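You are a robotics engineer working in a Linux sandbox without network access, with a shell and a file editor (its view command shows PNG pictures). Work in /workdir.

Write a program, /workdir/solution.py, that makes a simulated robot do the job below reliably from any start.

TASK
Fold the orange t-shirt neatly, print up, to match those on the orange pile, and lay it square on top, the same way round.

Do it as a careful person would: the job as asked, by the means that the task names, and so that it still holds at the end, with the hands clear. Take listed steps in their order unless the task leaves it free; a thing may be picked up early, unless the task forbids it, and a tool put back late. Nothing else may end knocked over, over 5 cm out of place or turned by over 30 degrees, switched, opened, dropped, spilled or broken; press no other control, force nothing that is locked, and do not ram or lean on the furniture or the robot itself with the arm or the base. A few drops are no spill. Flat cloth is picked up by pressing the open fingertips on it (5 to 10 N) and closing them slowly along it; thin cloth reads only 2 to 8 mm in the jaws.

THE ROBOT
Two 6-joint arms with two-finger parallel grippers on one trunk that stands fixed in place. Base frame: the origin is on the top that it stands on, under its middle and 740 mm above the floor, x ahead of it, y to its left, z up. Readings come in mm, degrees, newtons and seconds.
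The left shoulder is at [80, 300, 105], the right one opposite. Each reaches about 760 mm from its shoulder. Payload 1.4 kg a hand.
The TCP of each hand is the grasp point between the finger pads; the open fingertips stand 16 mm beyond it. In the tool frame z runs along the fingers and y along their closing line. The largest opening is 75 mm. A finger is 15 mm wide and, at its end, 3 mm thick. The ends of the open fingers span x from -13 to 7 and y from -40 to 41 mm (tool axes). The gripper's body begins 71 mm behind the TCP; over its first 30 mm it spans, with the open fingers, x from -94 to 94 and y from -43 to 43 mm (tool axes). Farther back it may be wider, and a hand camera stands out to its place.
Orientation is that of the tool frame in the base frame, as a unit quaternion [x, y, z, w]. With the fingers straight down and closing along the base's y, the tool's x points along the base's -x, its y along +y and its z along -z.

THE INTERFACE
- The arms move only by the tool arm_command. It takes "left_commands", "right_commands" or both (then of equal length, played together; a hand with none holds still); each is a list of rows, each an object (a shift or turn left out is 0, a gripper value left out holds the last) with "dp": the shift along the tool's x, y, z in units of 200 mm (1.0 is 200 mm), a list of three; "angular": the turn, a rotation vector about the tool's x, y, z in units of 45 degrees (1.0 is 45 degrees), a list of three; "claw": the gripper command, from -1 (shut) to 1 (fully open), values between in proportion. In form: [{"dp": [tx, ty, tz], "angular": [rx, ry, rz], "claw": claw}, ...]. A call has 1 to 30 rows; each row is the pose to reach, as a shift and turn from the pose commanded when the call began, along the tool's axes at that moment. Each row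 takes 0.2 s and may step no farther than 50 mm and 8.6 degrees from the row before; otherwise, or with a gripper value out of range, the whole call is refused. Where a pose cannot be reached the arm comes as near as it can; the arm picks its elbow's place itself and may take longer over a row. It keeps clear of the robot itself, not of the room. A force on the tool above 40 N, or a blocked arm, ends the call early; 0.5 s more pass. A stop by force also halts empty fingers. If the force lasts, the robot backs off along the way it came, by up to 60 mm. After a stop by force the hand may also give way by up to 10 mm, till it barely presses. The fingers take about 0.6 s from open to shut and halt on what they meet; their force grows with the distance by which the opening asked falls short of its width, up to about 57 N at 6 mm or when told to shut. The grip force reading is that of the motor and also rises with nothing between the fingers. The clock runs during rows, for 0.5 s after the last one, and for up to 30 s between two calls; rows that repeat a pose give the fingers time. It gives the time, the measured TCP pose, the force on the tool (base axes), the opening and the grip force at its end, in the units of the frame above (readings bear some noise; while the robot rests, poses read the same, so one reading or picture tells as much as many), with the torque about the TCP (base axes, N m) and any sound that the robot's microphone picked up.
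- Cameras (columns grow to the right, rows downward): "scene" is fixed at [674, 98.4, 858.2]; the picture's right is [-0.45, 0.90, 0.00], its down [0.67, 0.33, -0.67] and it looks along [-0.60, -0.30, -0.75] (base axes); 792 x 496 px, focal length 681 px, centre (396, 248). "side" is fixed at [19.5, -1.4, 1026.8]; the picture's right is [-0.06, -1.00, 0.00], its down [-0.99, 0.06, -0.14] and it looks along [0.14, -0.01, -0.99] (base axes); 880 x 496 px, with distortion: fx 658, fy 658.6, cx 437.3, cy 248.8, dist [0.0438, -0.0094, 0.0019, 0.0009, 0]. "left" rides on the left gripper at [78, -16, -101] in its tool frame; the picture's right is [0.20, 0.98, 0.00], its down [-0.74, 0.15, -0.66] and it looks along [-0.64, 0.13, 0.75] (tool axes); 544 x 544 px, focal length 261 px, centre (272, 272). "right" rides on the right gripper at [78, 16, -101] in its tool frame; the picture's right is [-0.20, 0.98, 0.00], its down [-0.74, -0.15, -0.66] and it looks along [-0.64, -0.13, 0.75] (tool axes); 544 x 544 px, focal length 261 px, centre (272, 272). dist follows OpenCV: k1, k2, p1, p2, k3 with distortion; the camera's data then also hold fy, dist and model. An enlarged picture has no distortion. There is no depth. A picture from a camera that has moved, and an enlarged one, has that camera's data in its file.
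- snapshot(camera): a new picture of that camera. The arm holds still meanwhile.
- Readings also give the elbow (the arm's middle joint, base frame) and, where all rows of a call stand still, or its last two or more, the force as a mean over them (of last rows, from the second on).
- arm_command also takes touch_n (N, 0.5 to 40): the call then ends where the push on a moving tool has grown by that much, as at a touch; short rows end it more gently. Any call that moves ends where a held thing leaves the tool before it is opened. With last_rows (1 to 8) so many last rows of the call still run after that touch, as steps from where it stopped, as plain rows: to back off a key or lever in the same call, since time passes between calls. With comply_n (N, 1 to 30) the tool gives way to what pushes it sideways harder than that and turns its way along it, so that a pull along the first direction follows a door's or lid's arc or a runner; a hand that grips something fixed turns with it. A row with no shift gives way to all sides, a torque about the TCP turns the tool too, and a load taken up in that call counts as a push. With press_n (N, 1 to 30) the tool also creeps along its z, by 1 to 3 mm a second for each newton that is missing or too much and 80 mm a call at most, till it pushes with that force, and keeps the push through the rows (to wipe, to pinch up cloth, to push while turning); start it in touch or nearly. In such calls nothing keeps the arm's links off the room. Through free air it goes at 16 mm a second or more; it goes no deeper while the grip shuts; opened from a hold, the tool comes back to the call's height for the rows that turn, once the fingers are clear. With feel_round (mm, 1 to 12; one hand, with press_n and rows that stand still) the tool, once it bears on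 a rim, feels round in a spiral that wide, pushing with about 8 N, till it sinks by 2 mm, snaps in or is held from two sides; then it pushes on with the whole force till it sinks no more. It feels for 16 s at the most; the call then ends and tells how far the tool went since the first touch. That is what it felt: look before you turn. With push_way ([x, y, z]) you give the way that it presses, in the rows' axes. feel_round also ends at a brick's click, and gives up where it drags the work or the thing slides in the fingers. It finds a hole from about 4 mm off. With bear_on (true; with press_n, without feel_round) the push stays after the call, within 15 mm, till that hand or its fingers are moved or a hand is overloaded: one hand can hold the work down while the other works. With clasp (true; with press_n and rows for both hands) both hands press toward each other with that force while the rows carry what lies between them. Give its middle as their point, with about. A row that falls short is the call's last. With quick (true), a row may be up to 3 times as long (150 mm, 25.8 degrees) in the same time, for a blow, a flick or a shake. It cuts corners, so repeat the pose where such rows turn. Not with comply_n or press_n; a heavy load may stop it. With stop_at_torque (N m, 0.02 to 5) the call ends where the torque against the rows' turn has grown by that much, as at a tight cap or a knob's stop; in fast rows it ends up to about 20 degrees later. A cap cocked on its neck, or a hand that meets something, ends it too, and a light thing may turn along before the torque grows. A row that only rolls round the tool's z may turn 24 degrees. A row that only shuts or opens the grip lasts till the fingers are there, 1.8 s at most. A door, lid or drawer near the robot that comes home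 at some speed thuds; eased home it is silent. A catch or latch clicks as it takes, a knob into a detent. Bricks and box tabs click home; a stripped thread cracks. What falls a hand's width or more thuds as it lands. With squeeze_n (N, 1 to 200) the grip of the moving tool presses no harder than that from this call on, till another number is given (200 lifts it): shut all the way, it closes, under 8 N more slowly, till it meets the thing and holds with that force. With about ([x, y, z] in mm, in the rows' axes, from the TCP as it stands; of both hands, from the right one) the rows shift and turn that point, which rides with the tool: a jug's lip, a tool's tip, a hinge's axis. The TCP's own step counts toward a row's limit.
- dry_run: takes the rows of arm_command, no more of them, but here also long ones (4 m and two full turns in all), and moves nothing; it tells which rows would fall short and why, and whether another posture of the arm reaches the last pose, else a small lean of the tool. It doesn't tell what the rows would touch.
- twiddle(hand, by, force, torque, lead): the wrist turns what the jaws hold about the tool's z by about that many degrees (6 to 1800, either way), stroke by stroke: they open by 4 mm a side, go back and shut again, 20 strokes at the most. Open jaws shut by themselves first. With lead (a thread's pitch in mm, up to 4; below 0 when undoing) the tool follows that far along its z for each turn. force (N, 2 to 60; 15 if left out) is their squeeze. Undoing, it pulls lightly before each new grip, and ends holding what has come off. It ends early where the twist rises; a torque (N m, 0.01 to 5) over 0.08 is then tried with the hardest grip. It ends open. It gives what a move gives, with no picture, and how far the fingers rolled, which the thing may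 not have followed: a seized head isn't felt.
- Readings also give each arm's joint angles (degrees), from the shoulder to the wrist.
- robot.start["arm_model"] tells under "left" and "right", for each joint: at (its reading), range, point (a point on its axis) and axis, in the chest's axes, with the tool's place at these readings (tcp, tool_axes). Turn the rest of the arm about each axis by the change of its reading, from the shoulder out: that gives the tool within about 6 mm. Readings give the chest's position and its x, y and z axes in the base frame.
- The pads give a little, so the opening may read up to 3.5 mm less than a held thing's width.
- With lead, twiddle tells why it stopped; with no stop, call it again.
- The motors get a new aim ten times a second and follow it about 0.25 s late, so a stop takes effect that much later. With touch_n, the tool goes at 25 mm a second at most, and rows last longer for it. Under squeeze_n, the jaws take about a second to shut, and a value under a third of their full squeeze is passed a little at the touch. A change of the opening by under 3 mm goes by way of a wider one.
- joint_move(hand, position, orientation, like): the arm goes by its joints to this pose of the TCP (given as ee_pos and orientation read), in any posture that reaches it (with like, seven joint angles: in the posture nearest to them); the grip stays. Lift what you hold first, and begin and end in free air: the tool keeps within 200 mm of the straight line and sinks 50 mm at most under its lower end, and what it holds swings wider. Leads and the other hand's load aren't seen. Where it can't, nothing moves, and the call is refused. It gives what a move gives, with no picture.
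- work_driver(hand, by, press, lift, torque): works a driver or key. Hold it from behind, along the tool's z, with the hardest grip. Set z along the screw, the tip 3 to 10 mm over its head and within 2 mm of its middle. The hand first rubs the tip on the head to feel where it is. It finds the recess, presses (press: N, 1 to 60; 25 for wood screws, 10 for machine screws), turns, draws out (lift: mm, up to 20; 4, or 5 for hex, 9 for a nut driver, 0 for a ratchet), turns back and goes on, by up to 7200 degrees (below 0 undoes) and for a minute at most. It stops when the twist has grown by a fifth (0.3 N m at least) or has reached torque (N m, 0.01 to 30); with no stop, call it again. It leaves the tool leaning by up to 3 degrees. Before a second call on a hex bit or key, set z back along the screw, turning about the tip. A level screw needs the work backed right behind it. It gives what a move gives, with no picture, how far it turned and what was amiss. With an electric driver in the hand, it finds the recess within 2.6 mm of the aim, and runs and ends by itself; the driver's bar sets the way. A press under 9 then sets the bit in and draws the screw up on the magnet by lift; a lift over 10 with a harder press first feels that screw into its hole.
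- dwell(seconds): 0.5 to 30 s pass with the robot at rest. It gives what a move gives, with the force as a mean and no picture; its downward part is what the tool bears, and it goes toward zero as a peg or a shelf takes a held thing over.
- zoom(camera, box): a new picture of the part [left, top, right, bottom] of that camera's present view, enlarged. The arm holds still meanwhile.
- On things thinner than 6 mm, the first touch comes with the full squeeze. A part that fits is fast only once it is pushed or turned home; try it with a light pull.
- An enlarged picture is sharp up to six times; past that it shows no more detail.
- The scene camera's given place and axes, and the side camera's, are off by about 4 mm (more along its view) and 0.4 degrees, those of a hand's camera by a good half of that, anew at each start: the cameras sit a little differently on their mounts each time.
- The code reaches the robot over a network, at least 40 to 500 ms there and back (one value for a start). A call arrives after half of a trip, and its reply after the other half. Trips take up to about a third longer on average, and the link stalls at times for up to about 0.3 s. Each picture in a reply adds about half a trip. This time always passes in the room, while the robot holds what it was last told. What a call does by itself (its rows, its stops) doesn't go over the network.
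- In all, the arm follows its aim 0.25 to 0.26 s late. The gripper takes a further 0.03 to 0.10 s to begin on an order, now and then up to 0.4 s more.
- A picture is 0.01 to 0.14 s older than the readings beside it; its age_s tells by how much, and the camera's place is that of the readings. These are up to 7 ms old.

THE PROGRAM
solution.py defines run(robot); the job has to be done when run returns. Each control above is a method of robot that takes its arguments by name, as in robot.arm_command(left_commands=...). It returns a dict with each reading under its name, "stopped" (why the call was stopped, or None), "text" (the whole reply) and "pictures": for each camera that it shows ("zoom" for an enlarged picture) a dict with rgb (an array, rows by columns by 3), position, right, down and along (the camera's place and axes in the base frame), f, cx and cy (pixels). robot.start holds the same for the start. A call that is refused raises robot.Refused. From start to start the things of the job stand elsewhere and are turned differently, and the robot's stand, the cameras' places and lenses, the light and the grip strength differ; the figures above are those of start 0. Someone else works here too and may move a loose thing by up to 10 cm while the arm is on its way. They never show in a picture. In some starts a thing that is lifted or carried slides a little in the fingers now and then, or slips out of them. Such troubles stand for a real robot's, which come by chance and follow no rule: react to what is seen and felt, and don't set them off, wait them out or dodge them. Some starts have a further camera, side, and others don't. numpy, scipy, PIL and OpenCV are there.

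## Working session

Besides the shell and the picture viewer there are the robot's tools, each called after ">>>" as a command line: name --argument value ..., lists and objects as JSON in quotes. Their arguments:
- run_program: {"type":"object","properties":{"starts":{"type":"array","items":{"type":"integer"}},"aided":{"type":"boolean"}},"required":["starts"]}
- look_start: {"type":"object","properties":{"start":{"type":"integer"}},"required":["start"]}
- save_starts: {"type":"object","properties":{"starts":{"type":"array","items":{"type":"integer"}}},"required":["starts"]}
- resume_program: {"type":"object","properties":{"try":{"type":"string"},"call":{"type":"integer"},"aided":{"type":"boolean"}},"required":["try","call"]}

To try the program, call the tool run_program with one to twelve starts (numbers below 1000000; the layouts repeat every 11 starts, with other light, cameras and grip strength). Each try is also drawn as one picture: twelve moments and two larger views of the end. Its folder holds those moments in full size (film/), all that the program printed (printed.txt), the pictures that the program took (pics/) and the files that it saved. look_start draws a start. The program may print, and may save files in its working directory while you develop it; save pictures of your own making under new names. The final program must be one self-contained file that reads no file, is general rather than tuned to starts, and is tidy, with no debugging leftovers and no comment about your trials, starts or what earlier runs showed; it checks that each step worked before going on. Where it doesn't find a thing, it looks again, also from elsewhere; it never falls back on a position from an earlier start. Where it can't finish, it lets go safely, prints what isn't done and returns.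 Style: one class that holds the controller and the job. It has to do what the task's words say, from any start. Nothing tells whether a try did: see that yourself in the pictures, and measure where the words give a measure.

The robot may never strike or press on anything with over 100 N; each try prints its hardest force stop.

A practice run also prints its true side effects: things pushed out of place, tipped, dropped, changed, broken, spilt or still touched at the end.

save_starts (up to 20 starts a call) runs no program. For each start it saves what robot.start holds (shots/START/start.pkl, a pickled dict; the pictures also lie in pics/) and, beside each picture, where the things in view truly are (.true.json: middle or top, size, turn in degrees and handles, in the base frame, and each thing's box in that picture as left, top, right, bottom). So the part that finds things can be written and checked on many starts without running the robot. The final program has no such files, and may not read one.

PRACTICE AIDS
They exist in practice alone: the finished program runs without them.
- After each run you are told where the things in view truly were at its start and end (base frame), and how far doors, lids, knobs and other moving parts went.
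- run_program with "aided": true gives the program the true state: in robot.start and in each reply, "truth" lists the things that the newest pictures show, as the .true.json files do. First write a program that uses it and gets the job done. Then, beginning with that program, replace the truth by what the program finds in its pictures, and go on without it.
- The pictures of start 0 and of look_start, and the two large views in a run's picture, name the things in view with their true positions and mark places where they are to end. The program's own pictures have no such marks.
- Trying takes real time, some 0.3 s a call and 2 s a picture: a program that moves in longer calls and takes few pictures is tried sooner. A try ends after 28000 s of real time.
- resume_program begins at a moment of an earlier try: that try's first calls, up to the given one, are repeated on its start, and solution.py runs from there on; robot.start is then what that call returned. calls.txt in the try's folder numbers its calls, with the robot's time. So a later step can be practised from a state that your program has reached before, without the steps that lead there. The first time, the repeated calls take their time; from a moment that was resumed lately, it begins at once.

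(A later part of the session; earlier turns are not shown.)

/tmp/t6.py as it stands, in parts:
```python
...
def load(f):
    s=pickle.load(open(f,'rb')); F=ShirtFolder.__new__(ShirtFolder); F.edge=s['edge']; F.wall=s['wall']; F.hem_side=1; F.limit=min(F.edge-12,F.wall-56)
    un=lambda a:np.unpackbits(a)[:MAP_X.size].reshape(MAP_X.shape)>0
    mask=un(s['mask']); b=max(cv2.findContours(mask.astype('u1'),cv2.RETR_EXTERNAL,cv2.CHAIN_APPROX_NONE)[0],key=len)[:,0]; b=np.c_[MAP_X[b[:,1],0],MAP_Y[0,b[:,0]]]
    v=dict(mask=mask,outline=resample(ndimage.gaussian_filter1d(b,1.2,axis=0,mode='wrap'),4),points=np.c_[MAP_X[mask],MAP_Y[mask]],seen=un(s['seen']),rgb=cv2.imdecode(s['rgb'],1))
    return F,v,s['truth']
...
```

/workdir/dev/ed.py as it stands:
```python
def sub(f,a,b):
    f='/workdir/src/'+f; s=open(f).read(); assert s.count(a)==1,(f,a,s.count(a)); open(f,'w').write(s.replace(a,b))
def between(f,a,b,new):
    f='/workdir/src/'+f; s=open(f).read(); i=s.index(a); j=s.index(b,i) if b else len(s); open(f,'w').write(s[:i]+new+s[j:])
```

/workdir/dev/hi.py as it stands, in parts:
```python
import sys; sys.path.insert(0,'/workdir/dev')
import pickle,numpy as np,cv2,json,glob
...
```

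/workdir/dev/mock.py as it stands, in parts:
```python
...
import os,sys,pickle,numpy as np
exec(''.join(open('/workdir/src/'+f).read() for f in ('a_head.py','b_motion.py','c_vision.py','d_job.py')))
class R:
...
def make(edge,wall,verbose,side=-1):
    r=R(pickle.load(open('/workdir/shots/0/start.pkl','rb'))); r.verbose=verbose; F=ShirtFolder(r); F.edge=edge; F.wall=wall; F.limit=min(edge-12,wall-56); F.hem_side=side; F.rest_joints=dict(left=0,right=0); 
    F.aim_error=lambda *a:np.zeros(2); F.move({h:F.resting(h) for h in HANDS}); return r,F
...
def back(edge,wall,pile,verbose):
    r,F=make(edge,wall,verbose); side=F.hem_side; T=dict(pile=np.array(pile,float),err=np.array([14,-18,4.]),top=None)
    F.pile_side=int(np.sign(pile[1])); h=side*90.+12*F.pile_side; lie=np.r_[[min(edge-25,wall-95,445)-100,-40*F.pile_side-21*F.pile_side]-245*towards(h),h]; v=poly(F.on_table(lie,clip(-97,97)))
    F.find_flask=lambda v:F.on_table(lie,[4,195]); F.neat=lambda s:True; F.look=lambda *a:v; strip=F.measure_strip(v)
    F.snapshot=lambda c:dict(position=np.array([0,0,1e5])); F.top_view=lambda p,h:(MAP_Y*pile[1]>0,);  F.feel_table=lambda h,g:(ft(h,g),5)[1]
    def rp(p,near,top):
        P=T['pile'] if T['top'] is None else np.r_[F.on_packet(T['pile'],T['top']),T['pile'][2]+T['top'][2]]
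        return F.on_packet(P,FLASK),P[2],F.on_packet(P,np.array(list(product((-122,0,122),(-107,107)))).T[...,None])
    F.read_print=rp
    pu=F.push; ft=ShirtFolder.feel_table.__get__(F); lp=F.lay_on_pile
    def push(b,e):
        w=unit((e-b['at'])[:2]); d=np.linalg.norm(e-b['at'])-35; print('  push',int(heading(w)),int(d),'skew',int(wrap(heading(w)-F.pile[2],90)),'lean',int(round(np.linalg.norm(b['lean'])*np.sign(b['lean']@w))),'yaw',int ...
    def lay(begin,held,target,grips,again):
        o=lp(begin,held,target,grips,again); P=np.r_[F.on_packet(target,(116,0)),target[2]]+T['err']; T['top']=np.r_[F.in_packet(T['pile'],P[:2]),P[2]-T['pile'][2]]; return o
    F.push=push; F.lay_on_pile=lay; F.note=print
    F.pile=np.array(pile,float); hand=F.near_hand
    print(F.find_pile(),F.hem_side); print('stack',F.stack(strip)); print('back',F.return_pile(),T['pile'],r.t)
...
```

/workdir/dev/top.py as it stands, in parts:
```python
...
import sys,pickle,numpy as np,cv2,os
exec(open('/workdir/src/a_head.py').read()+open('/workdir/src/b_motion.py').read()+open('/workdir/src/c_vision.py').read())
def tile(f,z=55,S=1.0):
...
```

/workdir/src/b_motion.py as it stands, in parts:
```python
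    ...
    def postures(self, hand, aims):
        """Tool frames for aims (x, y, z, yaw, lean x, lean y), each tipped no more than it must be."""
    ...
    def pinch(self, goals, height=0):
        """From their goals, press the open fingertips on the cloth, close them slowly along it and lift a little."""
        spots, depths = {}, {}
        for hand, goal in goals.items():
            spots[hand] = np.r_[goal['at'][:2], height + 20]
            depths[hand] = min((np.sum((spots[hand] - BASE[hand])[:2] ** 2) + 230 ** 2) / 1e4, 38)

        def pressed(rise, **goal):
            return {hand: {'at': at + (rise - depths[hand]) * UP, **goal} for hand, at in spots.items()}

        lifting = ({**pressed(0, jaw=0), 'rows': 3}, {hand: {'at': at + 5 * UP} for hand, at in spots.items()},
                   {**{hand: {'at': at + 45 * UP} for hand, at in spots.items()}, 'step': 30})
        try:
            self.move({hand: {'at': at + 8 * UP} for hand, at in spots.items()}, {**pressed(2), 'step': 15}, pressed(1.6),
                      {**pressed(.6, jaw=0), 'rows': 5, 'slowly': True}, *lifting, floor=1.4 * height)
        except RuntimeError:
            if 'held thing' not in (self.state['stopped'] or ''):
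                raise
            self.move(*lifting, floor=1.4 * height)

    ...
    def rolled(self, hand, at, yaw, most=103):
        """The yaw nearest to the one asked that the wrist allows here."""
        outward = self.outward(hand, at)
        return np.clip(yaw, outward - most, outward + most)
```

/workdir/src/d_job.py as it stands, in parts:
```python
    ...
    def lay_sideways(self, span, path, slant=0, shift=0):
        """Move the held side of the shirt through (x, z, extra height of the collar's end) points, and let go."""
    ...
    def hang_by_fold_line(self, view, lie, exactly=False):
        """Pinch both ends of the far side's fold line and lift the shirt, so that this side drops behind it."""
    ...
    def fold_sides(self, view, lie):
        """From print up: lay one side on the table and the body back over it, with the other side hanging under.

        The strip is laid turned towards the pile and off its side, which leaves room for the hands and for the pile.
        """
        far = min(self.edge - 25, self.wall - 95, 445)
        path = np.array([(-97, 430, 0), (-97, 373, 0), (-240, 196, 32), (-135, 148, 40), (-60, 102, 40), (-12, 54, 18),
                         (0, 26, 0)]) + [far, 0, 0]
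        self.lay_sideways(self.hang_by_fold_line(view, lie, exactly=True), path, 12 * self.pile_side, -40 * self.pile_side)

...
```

```bash
cd /workdir && cat > /tmp/e16.py <<'E'
import sys; sys.path.insert(0,'/workdir/dev')
from ed import *
s=open('/workdir/src/b_motion.py').read().replace('floor=1.4 * height','floor=height + 16'); open('/workdir/src/b_motion.py','w').write(s)
between('d_job.py',"        path = np.array([(-97, 430, 0)","        self.lay_sideways(self.hang_by_fold_line(view, lie, exactly","""        path = np.array(Z_FOLD) + [far, 0, 0]
""")
sub('d_job.py',"far = min(self.edge - 25, self.wall - 95, 445)","far = min(self.edge - 25, self.wall - 95, 432)")
sub('a_head.py',"ARC = [","""Z_FOLD = [(-75, 422, 0), (-75, 365, 0), (-224, 182, 32), (-135, 138, 34), (-58, 98, 36), (-10, 50, 16), (3, 26, 0)]
ARC = [""")
E
python3 /tmp/e16.py; sed -i 's/min(edge-25,wall-95,445)-100/min(edge-25,wall-95,432)-92/' dev/mock.py; python3 dev/mock.py b 2>&1 | cut -c1-190 | grep -v "^  push\|^laid\|^ \[\|swing\|feel_table\|  push\|gap 2[24]@\|^True\|^back" | head -120;  python3 dev/mock.py f | grep -i "err\|bad \[[1-9]\|, [1-9]\]" | cut -c1-200;  cat src/{a_head,b_motion,c_vision,d_job,z_dev}.py > solution.py
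```

```text
== 0 (450, inf, (205, 520, 180))
  pinch 16 gap 23@4 low 23 bad [0, 0] ([387, -52, 64], 24) ([268, -84, 64], 35) ('fore', [341, -15, 230], 'motor', [254, -61, 209])
stack True
== 1 (550, 550, (106, -549, 30))
  pinch 16 gap 23@6 low 22 bad [0, 0] ([272, 69, 64], 34) ([391, 38, 64], 24) ('motor', [257, 44, 207], 'fore', [344, 1, 230])
  pinch 17 gap 49@0 low -21 bad [0, 0] ([208, -378, 106], 69) ([267, -504, 105], 27) 
stack True
== 2 (600, 600, (123, -561, 3))
  pinch 16 gap 23@4 low 22 bad [0, 0] ([272, 69, 64], 34) ([391, 38, 64], 24) ('motor', [257, 44, 207], 'fore', [344, 1, 231])
stack True
== 3 (600, 600, (192, -582, -13))
  pinch 16 gap 23@4 low 22 bad [0, 0] ([272, 69, 64], 34) ([391, 38, 65], 24) ('motor', [257, 44, 207], 'fore', [344, 1, 231])
stack True
== 4 (497, inf, (271, 509, 182))
stack True
== 5 (600, 600, (187, -554, 31))
  pinch 16 gap 23@4 low 22 bad [0, 0] ([272, 69, 64], 34) ([391, 38, 64], 24) ('motor', [257, 44, 207], 'fore', [344, 1, 231])
  travel 21 gap 49@21 low 63 bad [1, 0] ([203, -390, 123], 77) ([264, -514, 131], 21) 
Trouble: the left hand cannot reach [ 212. -385.   58.  -73.  -13.  -72.   45.]
   JOINT MOVE
   JOINT MOVE
  attempt 2 gap 513@0 low 63 bad [2, 0] ([282, 341, 393], 43) ([331, -296, 355], 43) 
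   JOINT MOVE
   JOINT MOVE
  attempt 3 gap 504@1 low 63 bad [0, 3] ([320, 345, 360], 43) ([297, -442, 359], 43) 
  attempt 3 gap 513@0 low 63 bad [0, 4] ([320, 345, 360], 43) ([297, -442, 359], 43) 
  attempt 4 gap 510@1 low 63 bad [0, 5] ([419, 353, 360], 50) ([297, -442, 359], 43) 
   JOINT MOVE
   JOINT MOVE
ERR ^^^^^^^^^^^^^^^^^^^^^^^
  File "/workdir/dev/mock.py", line 76, in back
    print(F.find_pile(),F.hem_side); print('stack',F.stack(strip)); print('back',F.return_pile(),T['pile'],r.t)
                                                   ~~~~~~~^^^^^^^
  File "<string>", line 1247, in stack
  File "<string>", line 1296, in attempt
  File "<string>", line 309, in recover
RuntimeError: an arm is stuck

== 6 (600, 600, (207, -536, 16))
  pinch 16 gap 23@6 low 22 bad [0, 0] ([272, 69, 64], 34) ([391, 38, 64], 24) ('motor', [257, 44, 207], 'fore', [344, 1, 230])
stack True
== 7 (600, 600, (240, -520, -1))
  pinch 16 gap 23@4 low 22 bad [0, 0] ([272, 69, 64], 34) ([391, 38, 64], 24) ('motor', [257, 44, 207], 'fore', [344, 1, 231])
stack True
== 8 (600, 600, (176, -505, 17))
  pinch 16 gap 23@4 low 22 bad [0, 0] ([272, 69, 64], 34) ([391, 38, 64], 24) ('motor', [257, 44, 207], 'fore', [344, 1, 231])
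stack True
== 9 (600, 600, (111, -567, -20))
  pinch 16 gap 23@4 low 22 bad [0, 0] ([272, 69, 64], 34) ([391, 38, 64], 24) ('motor', [257, 44, 207], 'fore', [344, 1, 231])
  travel 20 gap 57@18 low 63 bad [2, 0] ([247, -229, 128], 42) ([198, -365, 130], 30) 
stack True
== 10 (600, 600, (180, -536, 30))
  pinch 16 gap 23@4 low 22 bad [0, 0] ([272, 69, 64], 34) ([391, 38, 65], 24) ('motor', [257, 44, 207], 'fore', [344, 1, 231])
  travel 20 gap 52@20 low 63 bad [1, 0] ([195, -376, 124], 71) ([253, -501, 130], 27) 
  pinch 17 gap 52@0 low -19 bad [0, 0] ([204, -371, 105], 69) ([262, -496, 106], 27) 
stack True
```

>>> resume_program --try "013_start18" --call 85 --aided true

```text
start 18: the program ran to its end; ended at 509 s after 187 calls; force stops 0; side effects: none; picture: runs/022_start18/film.png
truly, at the start (base frame, mm): orange t-shirt middle [207.0, -116.0, 30.0], its own corners (two of the hem, then the upper outer ends) [[134.0, -82.0, 2.0], [191.0, -142.0, 4.0], [180.0, -198.0, 1.0], [169.0, -19.0, 1.0]], the middle of its top edge [301.0, -158.0, 9.0], 18% lying open; folded orange t-shirt middle [248.0, -518.0, 10.0], turned -93.0 degrees; folded orange t-shirt middle [240.0, -520.0, 31.0], turned -91.0 degrees
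truly, at the end (base frame, mm): orange t-shirt middle [221.0, -542.0, 50.0], its own corners (two of the hem, then the upper outer ends) [[296.0, -442.0, 44.0], [210.0, -637.0, 1.0], [278.0, -642.0, 42.0], [298.0, -464.0, 42.0]], the middle of its top edge [351.0, -572.0, 43.0], 33% lying open; folded orange t-shirt middle [243.0, -532.0, 31.0], turned -93.0 degrees; folded orange t-shirt middle [245.0, -532.0, 10.0], turned -94.0 degrees
t 508.8
Not done: the shirt does not lie square on the pile.
```

```bash
cd /workdir; grep -v "^#" runs/022_start18/log.txt | sed "s/'name': 'orange t-shirt', //" | cut -c1-380; S=1.2 C=4 python3 dev/top.py runs/022_start18/z*_{laid,end}_s*.pkl
```

```text
   read [143.7, -545.4] -1.7 42496
edge 602.0 602.0 [216.5, -552.5, -1.7] -1 -1
   T [[211, -193, 6], [415, -240, 16], [547, 106, 1], [318, 154, 8]] [293, 232, 2] 0.7 28.0
   look make_strip area 131884 print 643
   fit -90 [304.0, 248.9, -95.3] -1.9 7.6 8.6
   FOLD
   aim left [0.3, 2.6]
   aim right [-7.2, -4.6]
   PINCH None ('left', [396, 197], -95, [0, 0]) ('right', [366, -203], 84, [0, 0])
   PINCH None ('right', [366, -203], 84, [0, 0])
   span 464.9
   T [[242, -151, 2], [388, -213, 2], [347, 171, 7], [362, 168, 1]] [396, 261, 2] 0.5 30.0
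   look fold_strip area 94160 print 1223
   strip [404.6, 273.4, -102.6] 477.1 flask [0.6, 163.6] w 199.6 [[-98, -99, -97, -100, -98, -91, -98, -102, -102, -107, -94], [96, 98, 99, 100, 100, 98, 98, 96, 101, 104, 102]]
   neat True
   read [138.7, -546.6] -2.4 44012
   read [154.3, -536.6] -1.5 30812
   located [227.0, -544.6, -2.4] slabs [[248, -518, -3], [240, -520, -1]]
   route [314.4, -355.0, -2.4]
   push 66 208 skew -21 lean 5 from [227.0, -544.6, -2.4]
   floor 1.1
   read [223.9, -370.6] 4.0 47528
   read [226.4, -354.1] 3.7 39500
   located [299.6, -354.0, 4.0] slabs [[306, -347, 2], [297, -341, 6]]
   route [314.4, -355.0, -2.4]
   T [[242, -151, 2], [388, -213, 2], [347, 171, 7], [362, 168, 1]] [396, 261, 2] 0.5 30.0
   look stack area 94296 print 1233
   read [222.6, -341.0] 6.6 43460
   read None None False
   sighted [[-3.8, 13.1]] by hand [299.6, -354.0, 4.0] slabs [[306, -347, 2], [297, -341, 6]]
   strip [404.7, 273.3, -102.6] 477.5 flask [0.6, 163.5] w 199.6 [[-98, -100, -97, -100, -98, -91, -98, -102, -102, -107, -94], [95, 98, 99, 100, 99, 98, 98, 98, 101, 104, 103]]
   neat True
   aim left [0.0, 0.0]
   aim right [-1.8, 1.4]
   PINCH None ('left', [289, 50], -32, [29, -19]) ('right', [406, 15], 28, [22, 11])
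   T {'centre': [376.0, -326.0, 190.0], 'corners': [[291.0, -378.0, 129.0], [397.0, -454.0, 103.0], [446.0, -223.0, 98.0], [402.0, -208.0, 102.0]], 'top_z': 313.0, 'own_corners': [[374.0, -281.0, 83.0], [352.0, -413.0, 93.0], [368.0, -380.0, 85.0], [360.0, -313.0, 118.0]], 'lies_open': 0.12, 'neck': [392.0, -294.0, 77.0]}
   T {'centre': [355.0, -341.0, 117.0], 'corners': [[266.0, -391.0, 54.0], [411.0, -456.0, 39.0], [422.0, -242.0, 39.0], [323.0, -246.0, 183.0]], 'top_z': 236.0, 'own_corners': [[365.0, -306.0, 43.0], [344.0, -422.0, 43.0], [365.0, -400.0, 42.0], [356.0, -326.0, 64.0]], 'lies_open': 0.16, 'neck': [378.0, -323.0, 46.0]}
   T {'centre': [288.0, -346.0, 58.0], 'corners': [[189.0, -255.0, 45.0], [211.0, -438.0, 53.0], [403.0, -454.0, 35.0], [383.0, -215.0, 48.0]], 'top_z': 83.0, 'own_corners': [[355.0, -305.0, 49.0], [337.0, -423.0, 48.0], [364.0, -399.0, 43.0], [338.0, -325.0, 59.0]], 'lies_open': 0.29, 'neck': [371.0, -322.0, 43.0]}
   read [259.5, -366.7] -1.5 46892
   read [263.9, -348.2] -2.1 39028
   NOTE laid [37.0, -3.7, -5.5] flask [6.3, 8.8] over [[10.6, 19.6], [-2.0, 8.8]] 20.4
   T {'centre': [289.0, -346.0, 58.0], 'corners': [[174.0, -263.0, 52.0], [197.0, -430.0, 62.0], [404.0, -454.0, 34.0], [387.0, -219.0, 51.0]], 'top_z': 85.0, 'own_corners': [[355.0, -305.0, 48.0], [338.0, -423.0, 47.0], [364.0, -399.0, 43.0], [339.0, -324.0, 59.0]], 'lies_open': 0.3, 'neck': [371.0, -322.0, 43.0]}
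   slabs [[305, -346, 4], [295, -342, 8]] believed [299.6, -354.0, 4.0]
   PINCH None ('left', [188, -269], 0, 0) ('right', [195, -420], 0, 0)
   T {'centre': [389.0, -344.0, 209.0], 'corners': [[375.0, -213.0, 122.0], [367.0, -486.0, 145.0], [429.0, -469.0, 128.0], [419.0, -211.0, 106.0]], 'top_z': 330.0, 'own_corners': [[372.0, -270.0, 93.0], [352.0, -450.0, 160.0], [401.0, -420.0, 122.0], [385.0, -290.0, 112.0]], 'lies_open': 0.14, 'neck': [398.0, -353.0, 94.0]}
   T {'centre': [360.0, -342.0, 148.0], 'corners': [[309.0, -453.0, 118.0], [397.0, -465.0, 55.0], [384.0, -201.0, 71.0], [343.0, -200.0, 77.0]], 'top_z': 260.0, 'own_corners': [[341.0, -257.0, 45.0], [332.0, -456.0, 89.0], [375.0, -418.0, 50.0], [355.0, -284.0, 60.0]], 'lies_open': 0.16, 'neck': [413.0, -327.0, 42.0]}
   T {'centre': [280.0, -351.0, 52.0], 'corners': [[178.0, -270.0, 43.0], [252.0, -475.0, 42.0], [421.0, -422.0, 36.0], [360.0, -197.0, 28.0]], 'top_z': 97.0, 'own_corners': [[331.0, -255.0, 44.0], [306.0, -455.0, 9.0], [373.0, -419.0, 46.0], [340.0, -279.0, 49.0]], 'lies_open': 0.33, 'neck': [409.0, -323.0, 43.0]}
   read [255.1, -379.8] 4.2 49528
   read [256.8, -362.0] 4.8 39080
   NOTE laid [29.8, -9.7, 0.3] flask [-1.7, -4.4] over [[15.2, 29.3], [-2.4, 15.6]] 36.9
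   T {'centre': [279.0, -351.0, 52.0], 'corners': [[168.0, -268.0, 43.0], [237.0, -469.0, 45.0], [417.0, -430.0, 31.0], [361.0, -198.0, 26.0]], 'top_z': 98.0, 'own_corners': [[331.0, -255.0, 43.0], [306.0, -456.0, 9.0], [373.0, -419.0, 46.0], [341.0, -279.0, 49.0]], 'lies_open': 0.34, 'neck': [409.0, -323.0, 43.0]}
   slabs [[306, -344, 5], [296, -341, 9]] believed [299.6, -354.0, 4.0]
   PINCH None ('left', [187, -269], 0, 0) ('right', [201, -417], 0, 0)
   T {'centre': [403.0, -348.0, 218.0], 'corners': [[344.0, -250.0, 113.0], [410.0, -489.0, 175.0], [488.0, -459.0, 166.0], [415.0, -203.0, 125.0]], 'top_z': 326.0, 'own_corners': [[359.0, -253.0, 95.0], [397.0, -463.0, 169.0], [444.0, -421.0, 160.0], [376.0, -272.0, 100.0]], 'lies_open': 0.15, 'neck': [432.0, -381.0, 114.0]}
   T {'centre': [372.0, -342.0, 154.0], 'corners': [[312.0, -226.0, 68.0], [339.0, -464.0, 118.0], [450.0, -458.0, 88.0], [385.0, -190.0, 79.0]], 'top_z': 256.0, 'own_corners': [[327.0, -225.0, 50.0], [369.0, -462.0, 95.0], [412.0, -415.0, 84.0], [341.0, -259.0, 51.0]], 'lies_open': 0.17, 'neck': [418.0, -353.0, 45.0]}
   T {'centre': [285.0, -350.0, 51.0], 'corners': [[177.0, -277.0, 48.0], [323.0, -491.0, 29.0], [432.0, -391.0, 43.0], [337.0, -183.0, 30.0]], 'top_z': 94.0, 'own_corners': [[324.0, -231.0, 45.0], [311.0, -452.0, 3.0], [369.0, -429.0, 39.0], [337.0, -256.0, 43.0]], 'lies_open': 0.33, 'neck': [417.0, -343.0, 43.0]}
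   read [253.7, -385.0] 2.5 49592
   read [257.5, -368.0] 2.6 37992
   NOTE laid [29.9, -17.9, -1.5] flask [-1.4, -10.5] over [[2.0, 32.2], [-5.0, 26.3]] 50.5
   T {'centre': [285.0, -350.0, 52.0], 'corners': [[170.0, -285.0, 62.0], [294.0, -484.0, 51.0], [432.0, -391.0, 42.0], [338.0, -183.0, 28.0]], 'top_z': 93.0, 'own_corners': [[324.0, -231.0, 44.0], [311.0, -453.0, 3.0], [370.0, -429.0, 39.0], [337.0, -256.0, 43.0]], 'lies_open': 0.34, 'neck': [417.0, -342.0, 43.0]}
   slabs [[311, -336, 11], [301, -334, 15]] believed [299.6, -354.0, 4.0]
   route [227.0, -544.6, -2.4]
   push -106 203 skew -20 lean 5 from [299.6, -354.0, 4.0]
   floor None
   floor 3.9
   read [132.5, -574.6] -12.0 50620
   read [150.8, -578.2] -14.1 55380
   read [148.2, -564.6] -12.2 32660
   located [192.5, -563.2, -12.6] slabs [[221, -533, -4], [210, -534, -1]]
   route [227.0, -544.6, -2.4]
   push 11 37 skew 24 lean 5 from [192.5, -563.2, -12.6]
   floor 5.9
   read [175.2, -574.5] -15.1 49840
   read [189.0, -575.2] -17.6 58024
   read [183.0, -559.5] -14.8 32708
   located [227.3, -560.8, -16.1] slabs [[245, -532, -4], [243, -532, -3]]
   route [227.0, -544.6, -2.4]
```

View /workdir/v/m.jpg

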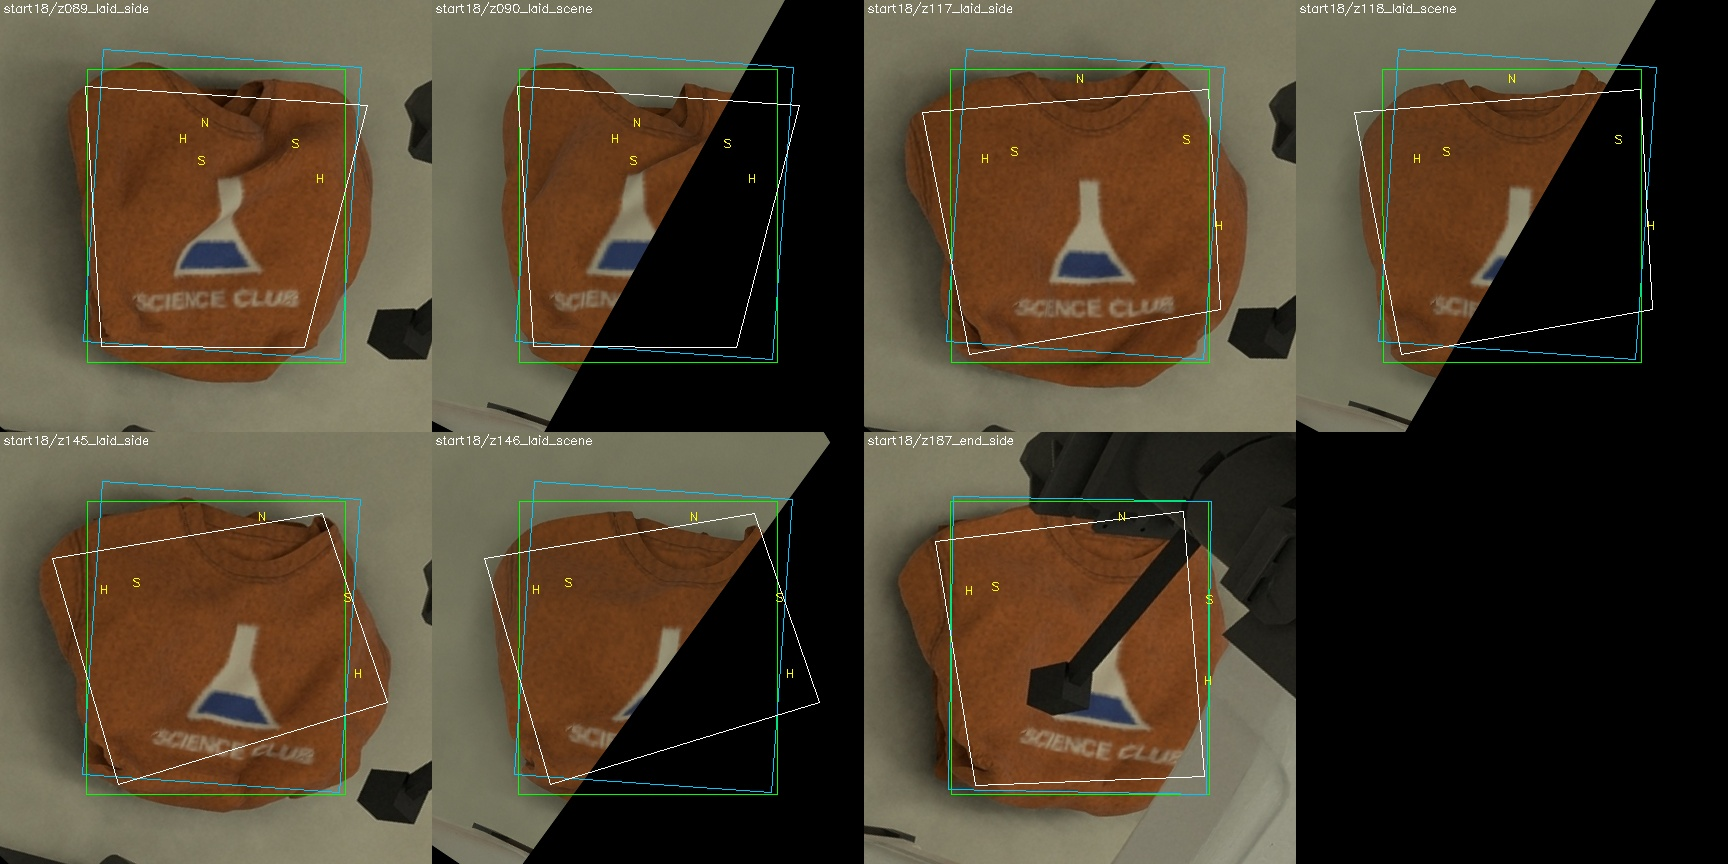

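```bash
cd /workdir && python3 -V; python3 -c "
import numpy,scipy,cv2; print(numpy.__version__,scipy.__version__,cv2.__version__)"; for s in 0 1 5; do python3 -c "
import json
d=json.load(open('shots/$s/pics/000_side.true.json'))
d=d if isinstance(d,list) else d.get('things',d)
for t in d:
    if 'shirt' in str(t)[:80]: print(t)
"; done; S=2 C=2 python3 dev/top.py runs/022_start18/z0*_hang_side.pkl runs/021_start18/z065_hang_side.pkl; ls runs/022_start18/z*; grep "^#" runs/022_start18/log.txt | sed -n '/stack\//,+14p' | head -24 | cut -c1-170
```

```text
Python 3.13.15
2.3.5 1.16.1 4.12.0
{'name': 'orange t-shirt', 'centre': [146.0, 12.0, 30.0], 'corners': [[243.0, -80.0, 15.0], [152.0, 118.0, 13.0], [31.0, 43.0, 6.0], [150.0, -89.0, 9.0]], 'top_z': 88.0, 'own_corners': [[224.0, -6.0, 2.0], [156.0, 41.0, 4.0], [154.0, 98.0, 1.0], [205.0, -75.0, 1.0]], 'lies_open': 0.18, 'neck': [46.0, 32.0, 9.0], 'box': [355, 190, 491, 333]}
{'name': 'folded orange t-shirt', 'centre': [205.0, 520.0, 31.0], 'size': [215.0, 244.0, 21.0], 'yaw': 90.0, 'tilt': 0, 'foot_top_z': [21.0, 41.0], 'box': [15, 165, 160, 321]}
{'name': 'folded orange t-shirt', 'centre': [196.0, 516.0, 10.0], 'size': [215.0, 244.0, 21.0], 'yaw': 88.0, 'tilt': 0, 'foot_top_z': [-2.0, 22.0], 'box': [37, 266, 167, 323]}
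{'name': 'orange t-shirt', 'centre': [162.0, -102.0, 30.0], 'corners': [[57.0, -19.0, 15.0], [164.0, -208.0, 13.0], [278.0, -124.0, 6.0], [149.0, -2.0, 9.0]], 'top_z': 88.0, 'own_corners': [[82.0, -91.0, 2.0], [154.0, -132.0, 4.0], [160.0, -189.0, 1.0], [96.0, -20.0, 1.0]], 'lies_open': 0.18, 'neck': [263.0, -115.0, 9.0], 'box': [361, 313, 526, 435]}
{'name': 'folded orange t-shirt', 'centre': [112.0, -540.0, 10.0], 'size': [215.0, 244.0, 21.0], 'yaw': -63.0, 'tilt': 0, 'foot_top_z': [-2.0, 22.0]}
{'name': 'folded orange t-shirt', 'centre': [106.0, -549.0, 31.0], 'size': [215.0, 244.0, 21.0], 'yaw': -60.0, 'tilt': 0, 'foot_top_z': [21.0, 41.0]}
{'name': 'orange t-shirt', 'centre': [221.0, -67.0, 30.0], 'corners': [[97.0, -17.0, 15.0], [254.0, -168.0, 13.0], [339.0, -55.0, 6.0], [181.0, 25.0, 9.0]], 'top_z': 88.0, 'own_corners': [[142.0, -79.0, 2.0], [222.0, -98.0, 4.0], [244.0, -150.0, 1.0], [135.0, -7.0, 1.0]], 'lies_open': 0.18, 'neck': [322.0, -50.0, 9.0], 'box': [421, 212, 532, 290]}
{'name': 'folded orange t-shirt', 'centre': [193.0, -545.0, 10.0], 'size': [215.0, 244.0, 21.0], 'yaw': -62.0, 'tilt': 0, 'foot_top_z': [-2.0, 22.0], 'box': [563, 383, 677, 470]}
{'name': 'folded orange t-shirt', 'centre': [187.0, -554.0, 31.0], 'size': [215.0, 244.0, 21.0], 'yaw': -59.0, 'tilt': 0, 'foot_top_z': [21.0, 41.0], 'box': [570, 386, 690, 502]}
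runs/022_start18/z025_hang.jpg
runs/022_start18/z031_strip_side.jpg
runs/022_start18/z031_strip_side.pkl
runs/022_start18/z032_strip_scene.jpg
runs/022_start18/z032_strip_scene.pkl
runs/022_start18/z067_hang_side.jpg
runs/022_start18/z067_hang_side.pkl
runs/022_start18/z068_hang_scene.jpg
runs/022_start18/z068_hang_scene.pkl
runs/022_start18/z072_lay4_side.jpg
runs/022_start18/z072_lay4_side.pkl
runs/022_start18/z073_lay4_scene.jpg
runs/022_start18/z073_lay4_scene.pkl
runs/022_start18/z079_lay1_side.jpg
runs/022_start18/z079_lay1_side.pkl
runs/022_start18/z080_lay1_scene.jpg
runs/022_start18/z080_lay1_scene.pkl
runs/022_start18/z089_laid_side.jpg
runs/022_start18/z089_laid_side.pkl
runs/022_start18/z090_laid_scene.jpg
runs/022_start18/z090_laid_scene.pkl
runs/022_start18/z095_hang_side.jpg
runs/022_start18/z095_hang_side.pkl
runs/022_start18/z096_hang_scene.jpg
runs/022_start18/z096_hang_scene.pkl
runs/022_start18/z100_lay4_side.jpg
runs/022_start18/z100_lay4_side.pkl
runs/022_start18/z101_lay4_scene.jpg
runs/022_start18/z101_lay4_scene.pkl
runs/022_start18/z107_lay1_side.jpg
runs/022_start18/z107_lay1_side.pkl
runs/022_start18/z108_lay1_scene.jpg
runs/022_start18/z108_lay1_scene.pkl
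runs/022_start18/z117_laid_side.jpg
runs/022_start18/z117_laid_side.pkl
runs/022_start18/z118_laid_scene.jpg
runs/022_start18/z118_laid_scene.pkl
runs/022_start18/z123_hang_side.jpg
runs/022_start18/z123_hang_side.pkl
runs/022_start18/z124_hang_scene.jpg
runs/022_start18/z124_hang_scene.pkl
runs/022_start18/z128_lay4_side.jpg
runs/022_start18/z128_lay4_side.pkl
runs/022_start18/z129_lay4_scene.jpg
runs/022_start18/z129_lay4_scene.pkl
runs/022_start18/z135_lay1_side.jpg
runs/022_start18/z135_lay1_side.pkl
runs/022_start18/z136_lay1_scene.jpg
runs/022_start18/z136_lay1_scene.pkl
runs/022_start18/z145_laid_side.jpg
runs/022_start18/z145_laid_side.pkl
runs/022_start18/z146_laid_scene.jpg
runs/022_start18/z146_laid_scene.pkl
runs/022_start18/z187_end_side.jpg
runs/022_start18/z187_end_side.pkl
#65 stack/lay_on_pile 30 t=293/437 l[347, -217, 333] F[-3, 6, -5] w3.4 r[366, -362, 325] F[-2, 5, -6] w3.4 
#66 stack/lay_on_pile 2 t=294/445 l[357, -250, 323] F[-2, 5, -3] w3.4 r[360, -398, 320] F[-2, 4, -4] w3.4 
#69 stack/lay_on_pile 2 t=296/459 l[357, -265, 298] F[-5, 11, -8] w3.4 r[366, -410, 297] F[-3, 3, -7] w3.4 
#70 stack/lay_on_pile 2 t=297/468 l[359, -267, 256] F[4, -8, 2] w3.4 r[364, -408, 280] F[0, 0, 1] w3.4 
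#71 stack/lay_on_pile 2 t=299/477 l[326, -268, 247] F[-2, 5, -5] w3.4 r[333, -409, 238] F[4, -1, 3] w3.4 
#74 stack/lay_on_pile 3 t=301/494 l[288, -275, 220] F[3, -4, 2] w3.4 r[297, -414, 212] F[3, -3, 3] w3.4 
#75 stack/lay_on_pile 3 t=302/503 l[248, -274, 165] F[2, -5, 2] w3.4 r[256, -412, 173] F[3, -2, 2] w3.4 
#76 stack/lay_on_pile 3 t=304/513 l[220, -279, 128] F[-4, 11, -4] w3.4 r[216, -414, 126] F[2, -2, 2] w3.4 
#77 stack/lay_on_pile 3 t=305/525 l[188, -290, 78] F[4, -7, 3] w3.4 r[186, -419, 79] F[1, 0, 2] w3.4 
#78 stack/lay_on_pile 1 t=306/533 l[186, -293, 78] F[4, -6, 3] w3.4 r[186, -421, 77] F[2, 0, 2] w3.4 
#81 lay_on_pile/release 5 t=314/596 l[176, -287, 102] F[0, 0, -2] w28.3 r[186, -428, 119] F[1, 1, -2] w28.3 
#83 release/travel 26 t=320/607 l[322, 345, 361] F[-1, -2, -6] w45.4 r[318, -343, 359] F[-3, 0, -6] w45.4 
#84 overlook/swing 16 t=324/610 r[250, -399, 258] F[1, -1, 3] w75.0 
#86 locate_top/swing 15 t=328/614 r[283, -368, 140] F[0, 0, 1] w75.0 
#88 misfit/swing 7 t=332/616 r[324, -346, 356] F[0, -1, -3] w45.1 
#94 stack/lay_on_pile 19 t=352/760 l[360, -251, 308] F[6, -11, 6] w8.1 r[366, -393, 309] F[0, 1, -3] w7.8 
#97 stack/lay_on_pile 1 t=354/773 l[353, -253, 309] F[-3, 5, -5] w8.1 r[368, -393, 301] F[5, -1, 6] w7.8 
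#98 stack/lay_on_pile 2 t=356/780 l[356, -252, 273] F[-1, 0, 0] w8.1 r[366, -392, 280] F[0, 0, 2] w7.8 
#99 stack/lay_on_pile 2 t=357/786 l[328, -262, 261] F[0, 0, 1] w8.1 r[341, -398, 241] F[3, -1, 3] w7.8 
#102 stack/lay_on_pile 3 t=359/800 l[287, -270, 212] F[2, -1, 2] w8.1 r[303, -410, 211] F[4, -1, 2] w7.8 
#103 stack/lay_on_pile 3 t=360/809 l[247, -272, 158] F[1, -6, 2] w8.1 r[259, -409, 171] F[3, -2, 2] w7.8 
#104 stack/lay_on_pile 3 t=362/819 l[218, -274, 127] F[-4, 11, -4] w8.1 r[224, -409, 127] F[3, -1, 1] w7.8 
#105 stack/lay_on_pile 3 t=363/831 l[184, -283, 83] F[0, 0, 2] w8.1 r[191, -414, 78] F[3, -1, 2] w7.8 
#106 stack/lay_on_pile 1 t=364/839 l[182, -288, 83] F[0, 3, 3] w8.1 r[190, -418, 77] F[3, 0, 1] w7.8 
```

```bash
cd /workdir && cp -r src src_v7 && cat > /tmp/t.py <<'E'
import sys; sys.argv=['x','']
exec(open('/workdir/dev/mock.py').read().split("if __name__")[0])
np.set_printoptions(precision=0,suppress=True,legacy='1.25')
r,F=make(450,np.inf,False)
for y in (150,180,215,250,290):
  for yaw in (-90,90):
    o=[]
    for x in range(100,230,10):
        try: A=F.postures('left',np.array([[x,y,32,F.rolled('left',[x,y],yaw),0,0,0.]]))[0]; o.append('%d:%d'%(x,np.degrees(np.arccos(-A[2,2]))))
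        except RuntimeError: pass
    print(y,yaw,o[:7])
E
python3 /tmp/t.py; grep -h "look make_strip" runs/01[0-7]_start*/log.txt | awk '{print $NF}' | sort -n | uniq -c | tr '\n' ' '; ls runs | tail -40 | tr '\n' ' '
```

```text
150 -90 ['100:16', '110:8', '120:5', '130:4', '140:1', '150:0', '160:0']
     24 0       1 2       2 43       2 111       1 259       1 278       1 467       1 647       1 687       1 791       1 828       1 863       1 1084       1 1217 014_start15 014_start16 014_start17 014_start18 014_start19 014_start20 014_start21 015_start12 015_start13 015_start14 015_start15 015_start16 015_start17 016_start11 016_start12 016_start13 016_start14 016_start15 016_start16 016_start17 016_start18 016_start19 016_start20 016_start21 017_start11 017_start12 017_start13 017_start14 017_start15 017_start16 017_start17 017_start18 017_start19 017_start20 017_start21 018_start18 019_start18 020_start18 021_start18 022_start18 /tmp/t.py:9: RuntimeWarning: invalid value encountered in arccos
  try: A=F.postures('left',np.array([[x,y,32,F.rolled('left',[x,y],yaw),0,0,0.]]))[0]; o.append('%d:%d'%(x,np.degrees(np.arccos(-A[2,2]))))
Traceback (most recent call last):
  File "/tmp/t.py", line 9, in <module>
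    try: A=F.postures('left',np.array([[x,y,32,F.rolled('left',[x,y],yaw),0,0,0.]]))[0]; o.append('%d:%d'%(x,np.degrees(np.arccos(-A[2,2]))))
                                                                                                  ~~~~~~~^~~~~~~~~~~~~~~~~~~~~~~~~~~~~~~~~~~
ValueError: cannot convert float NaN to integer
```

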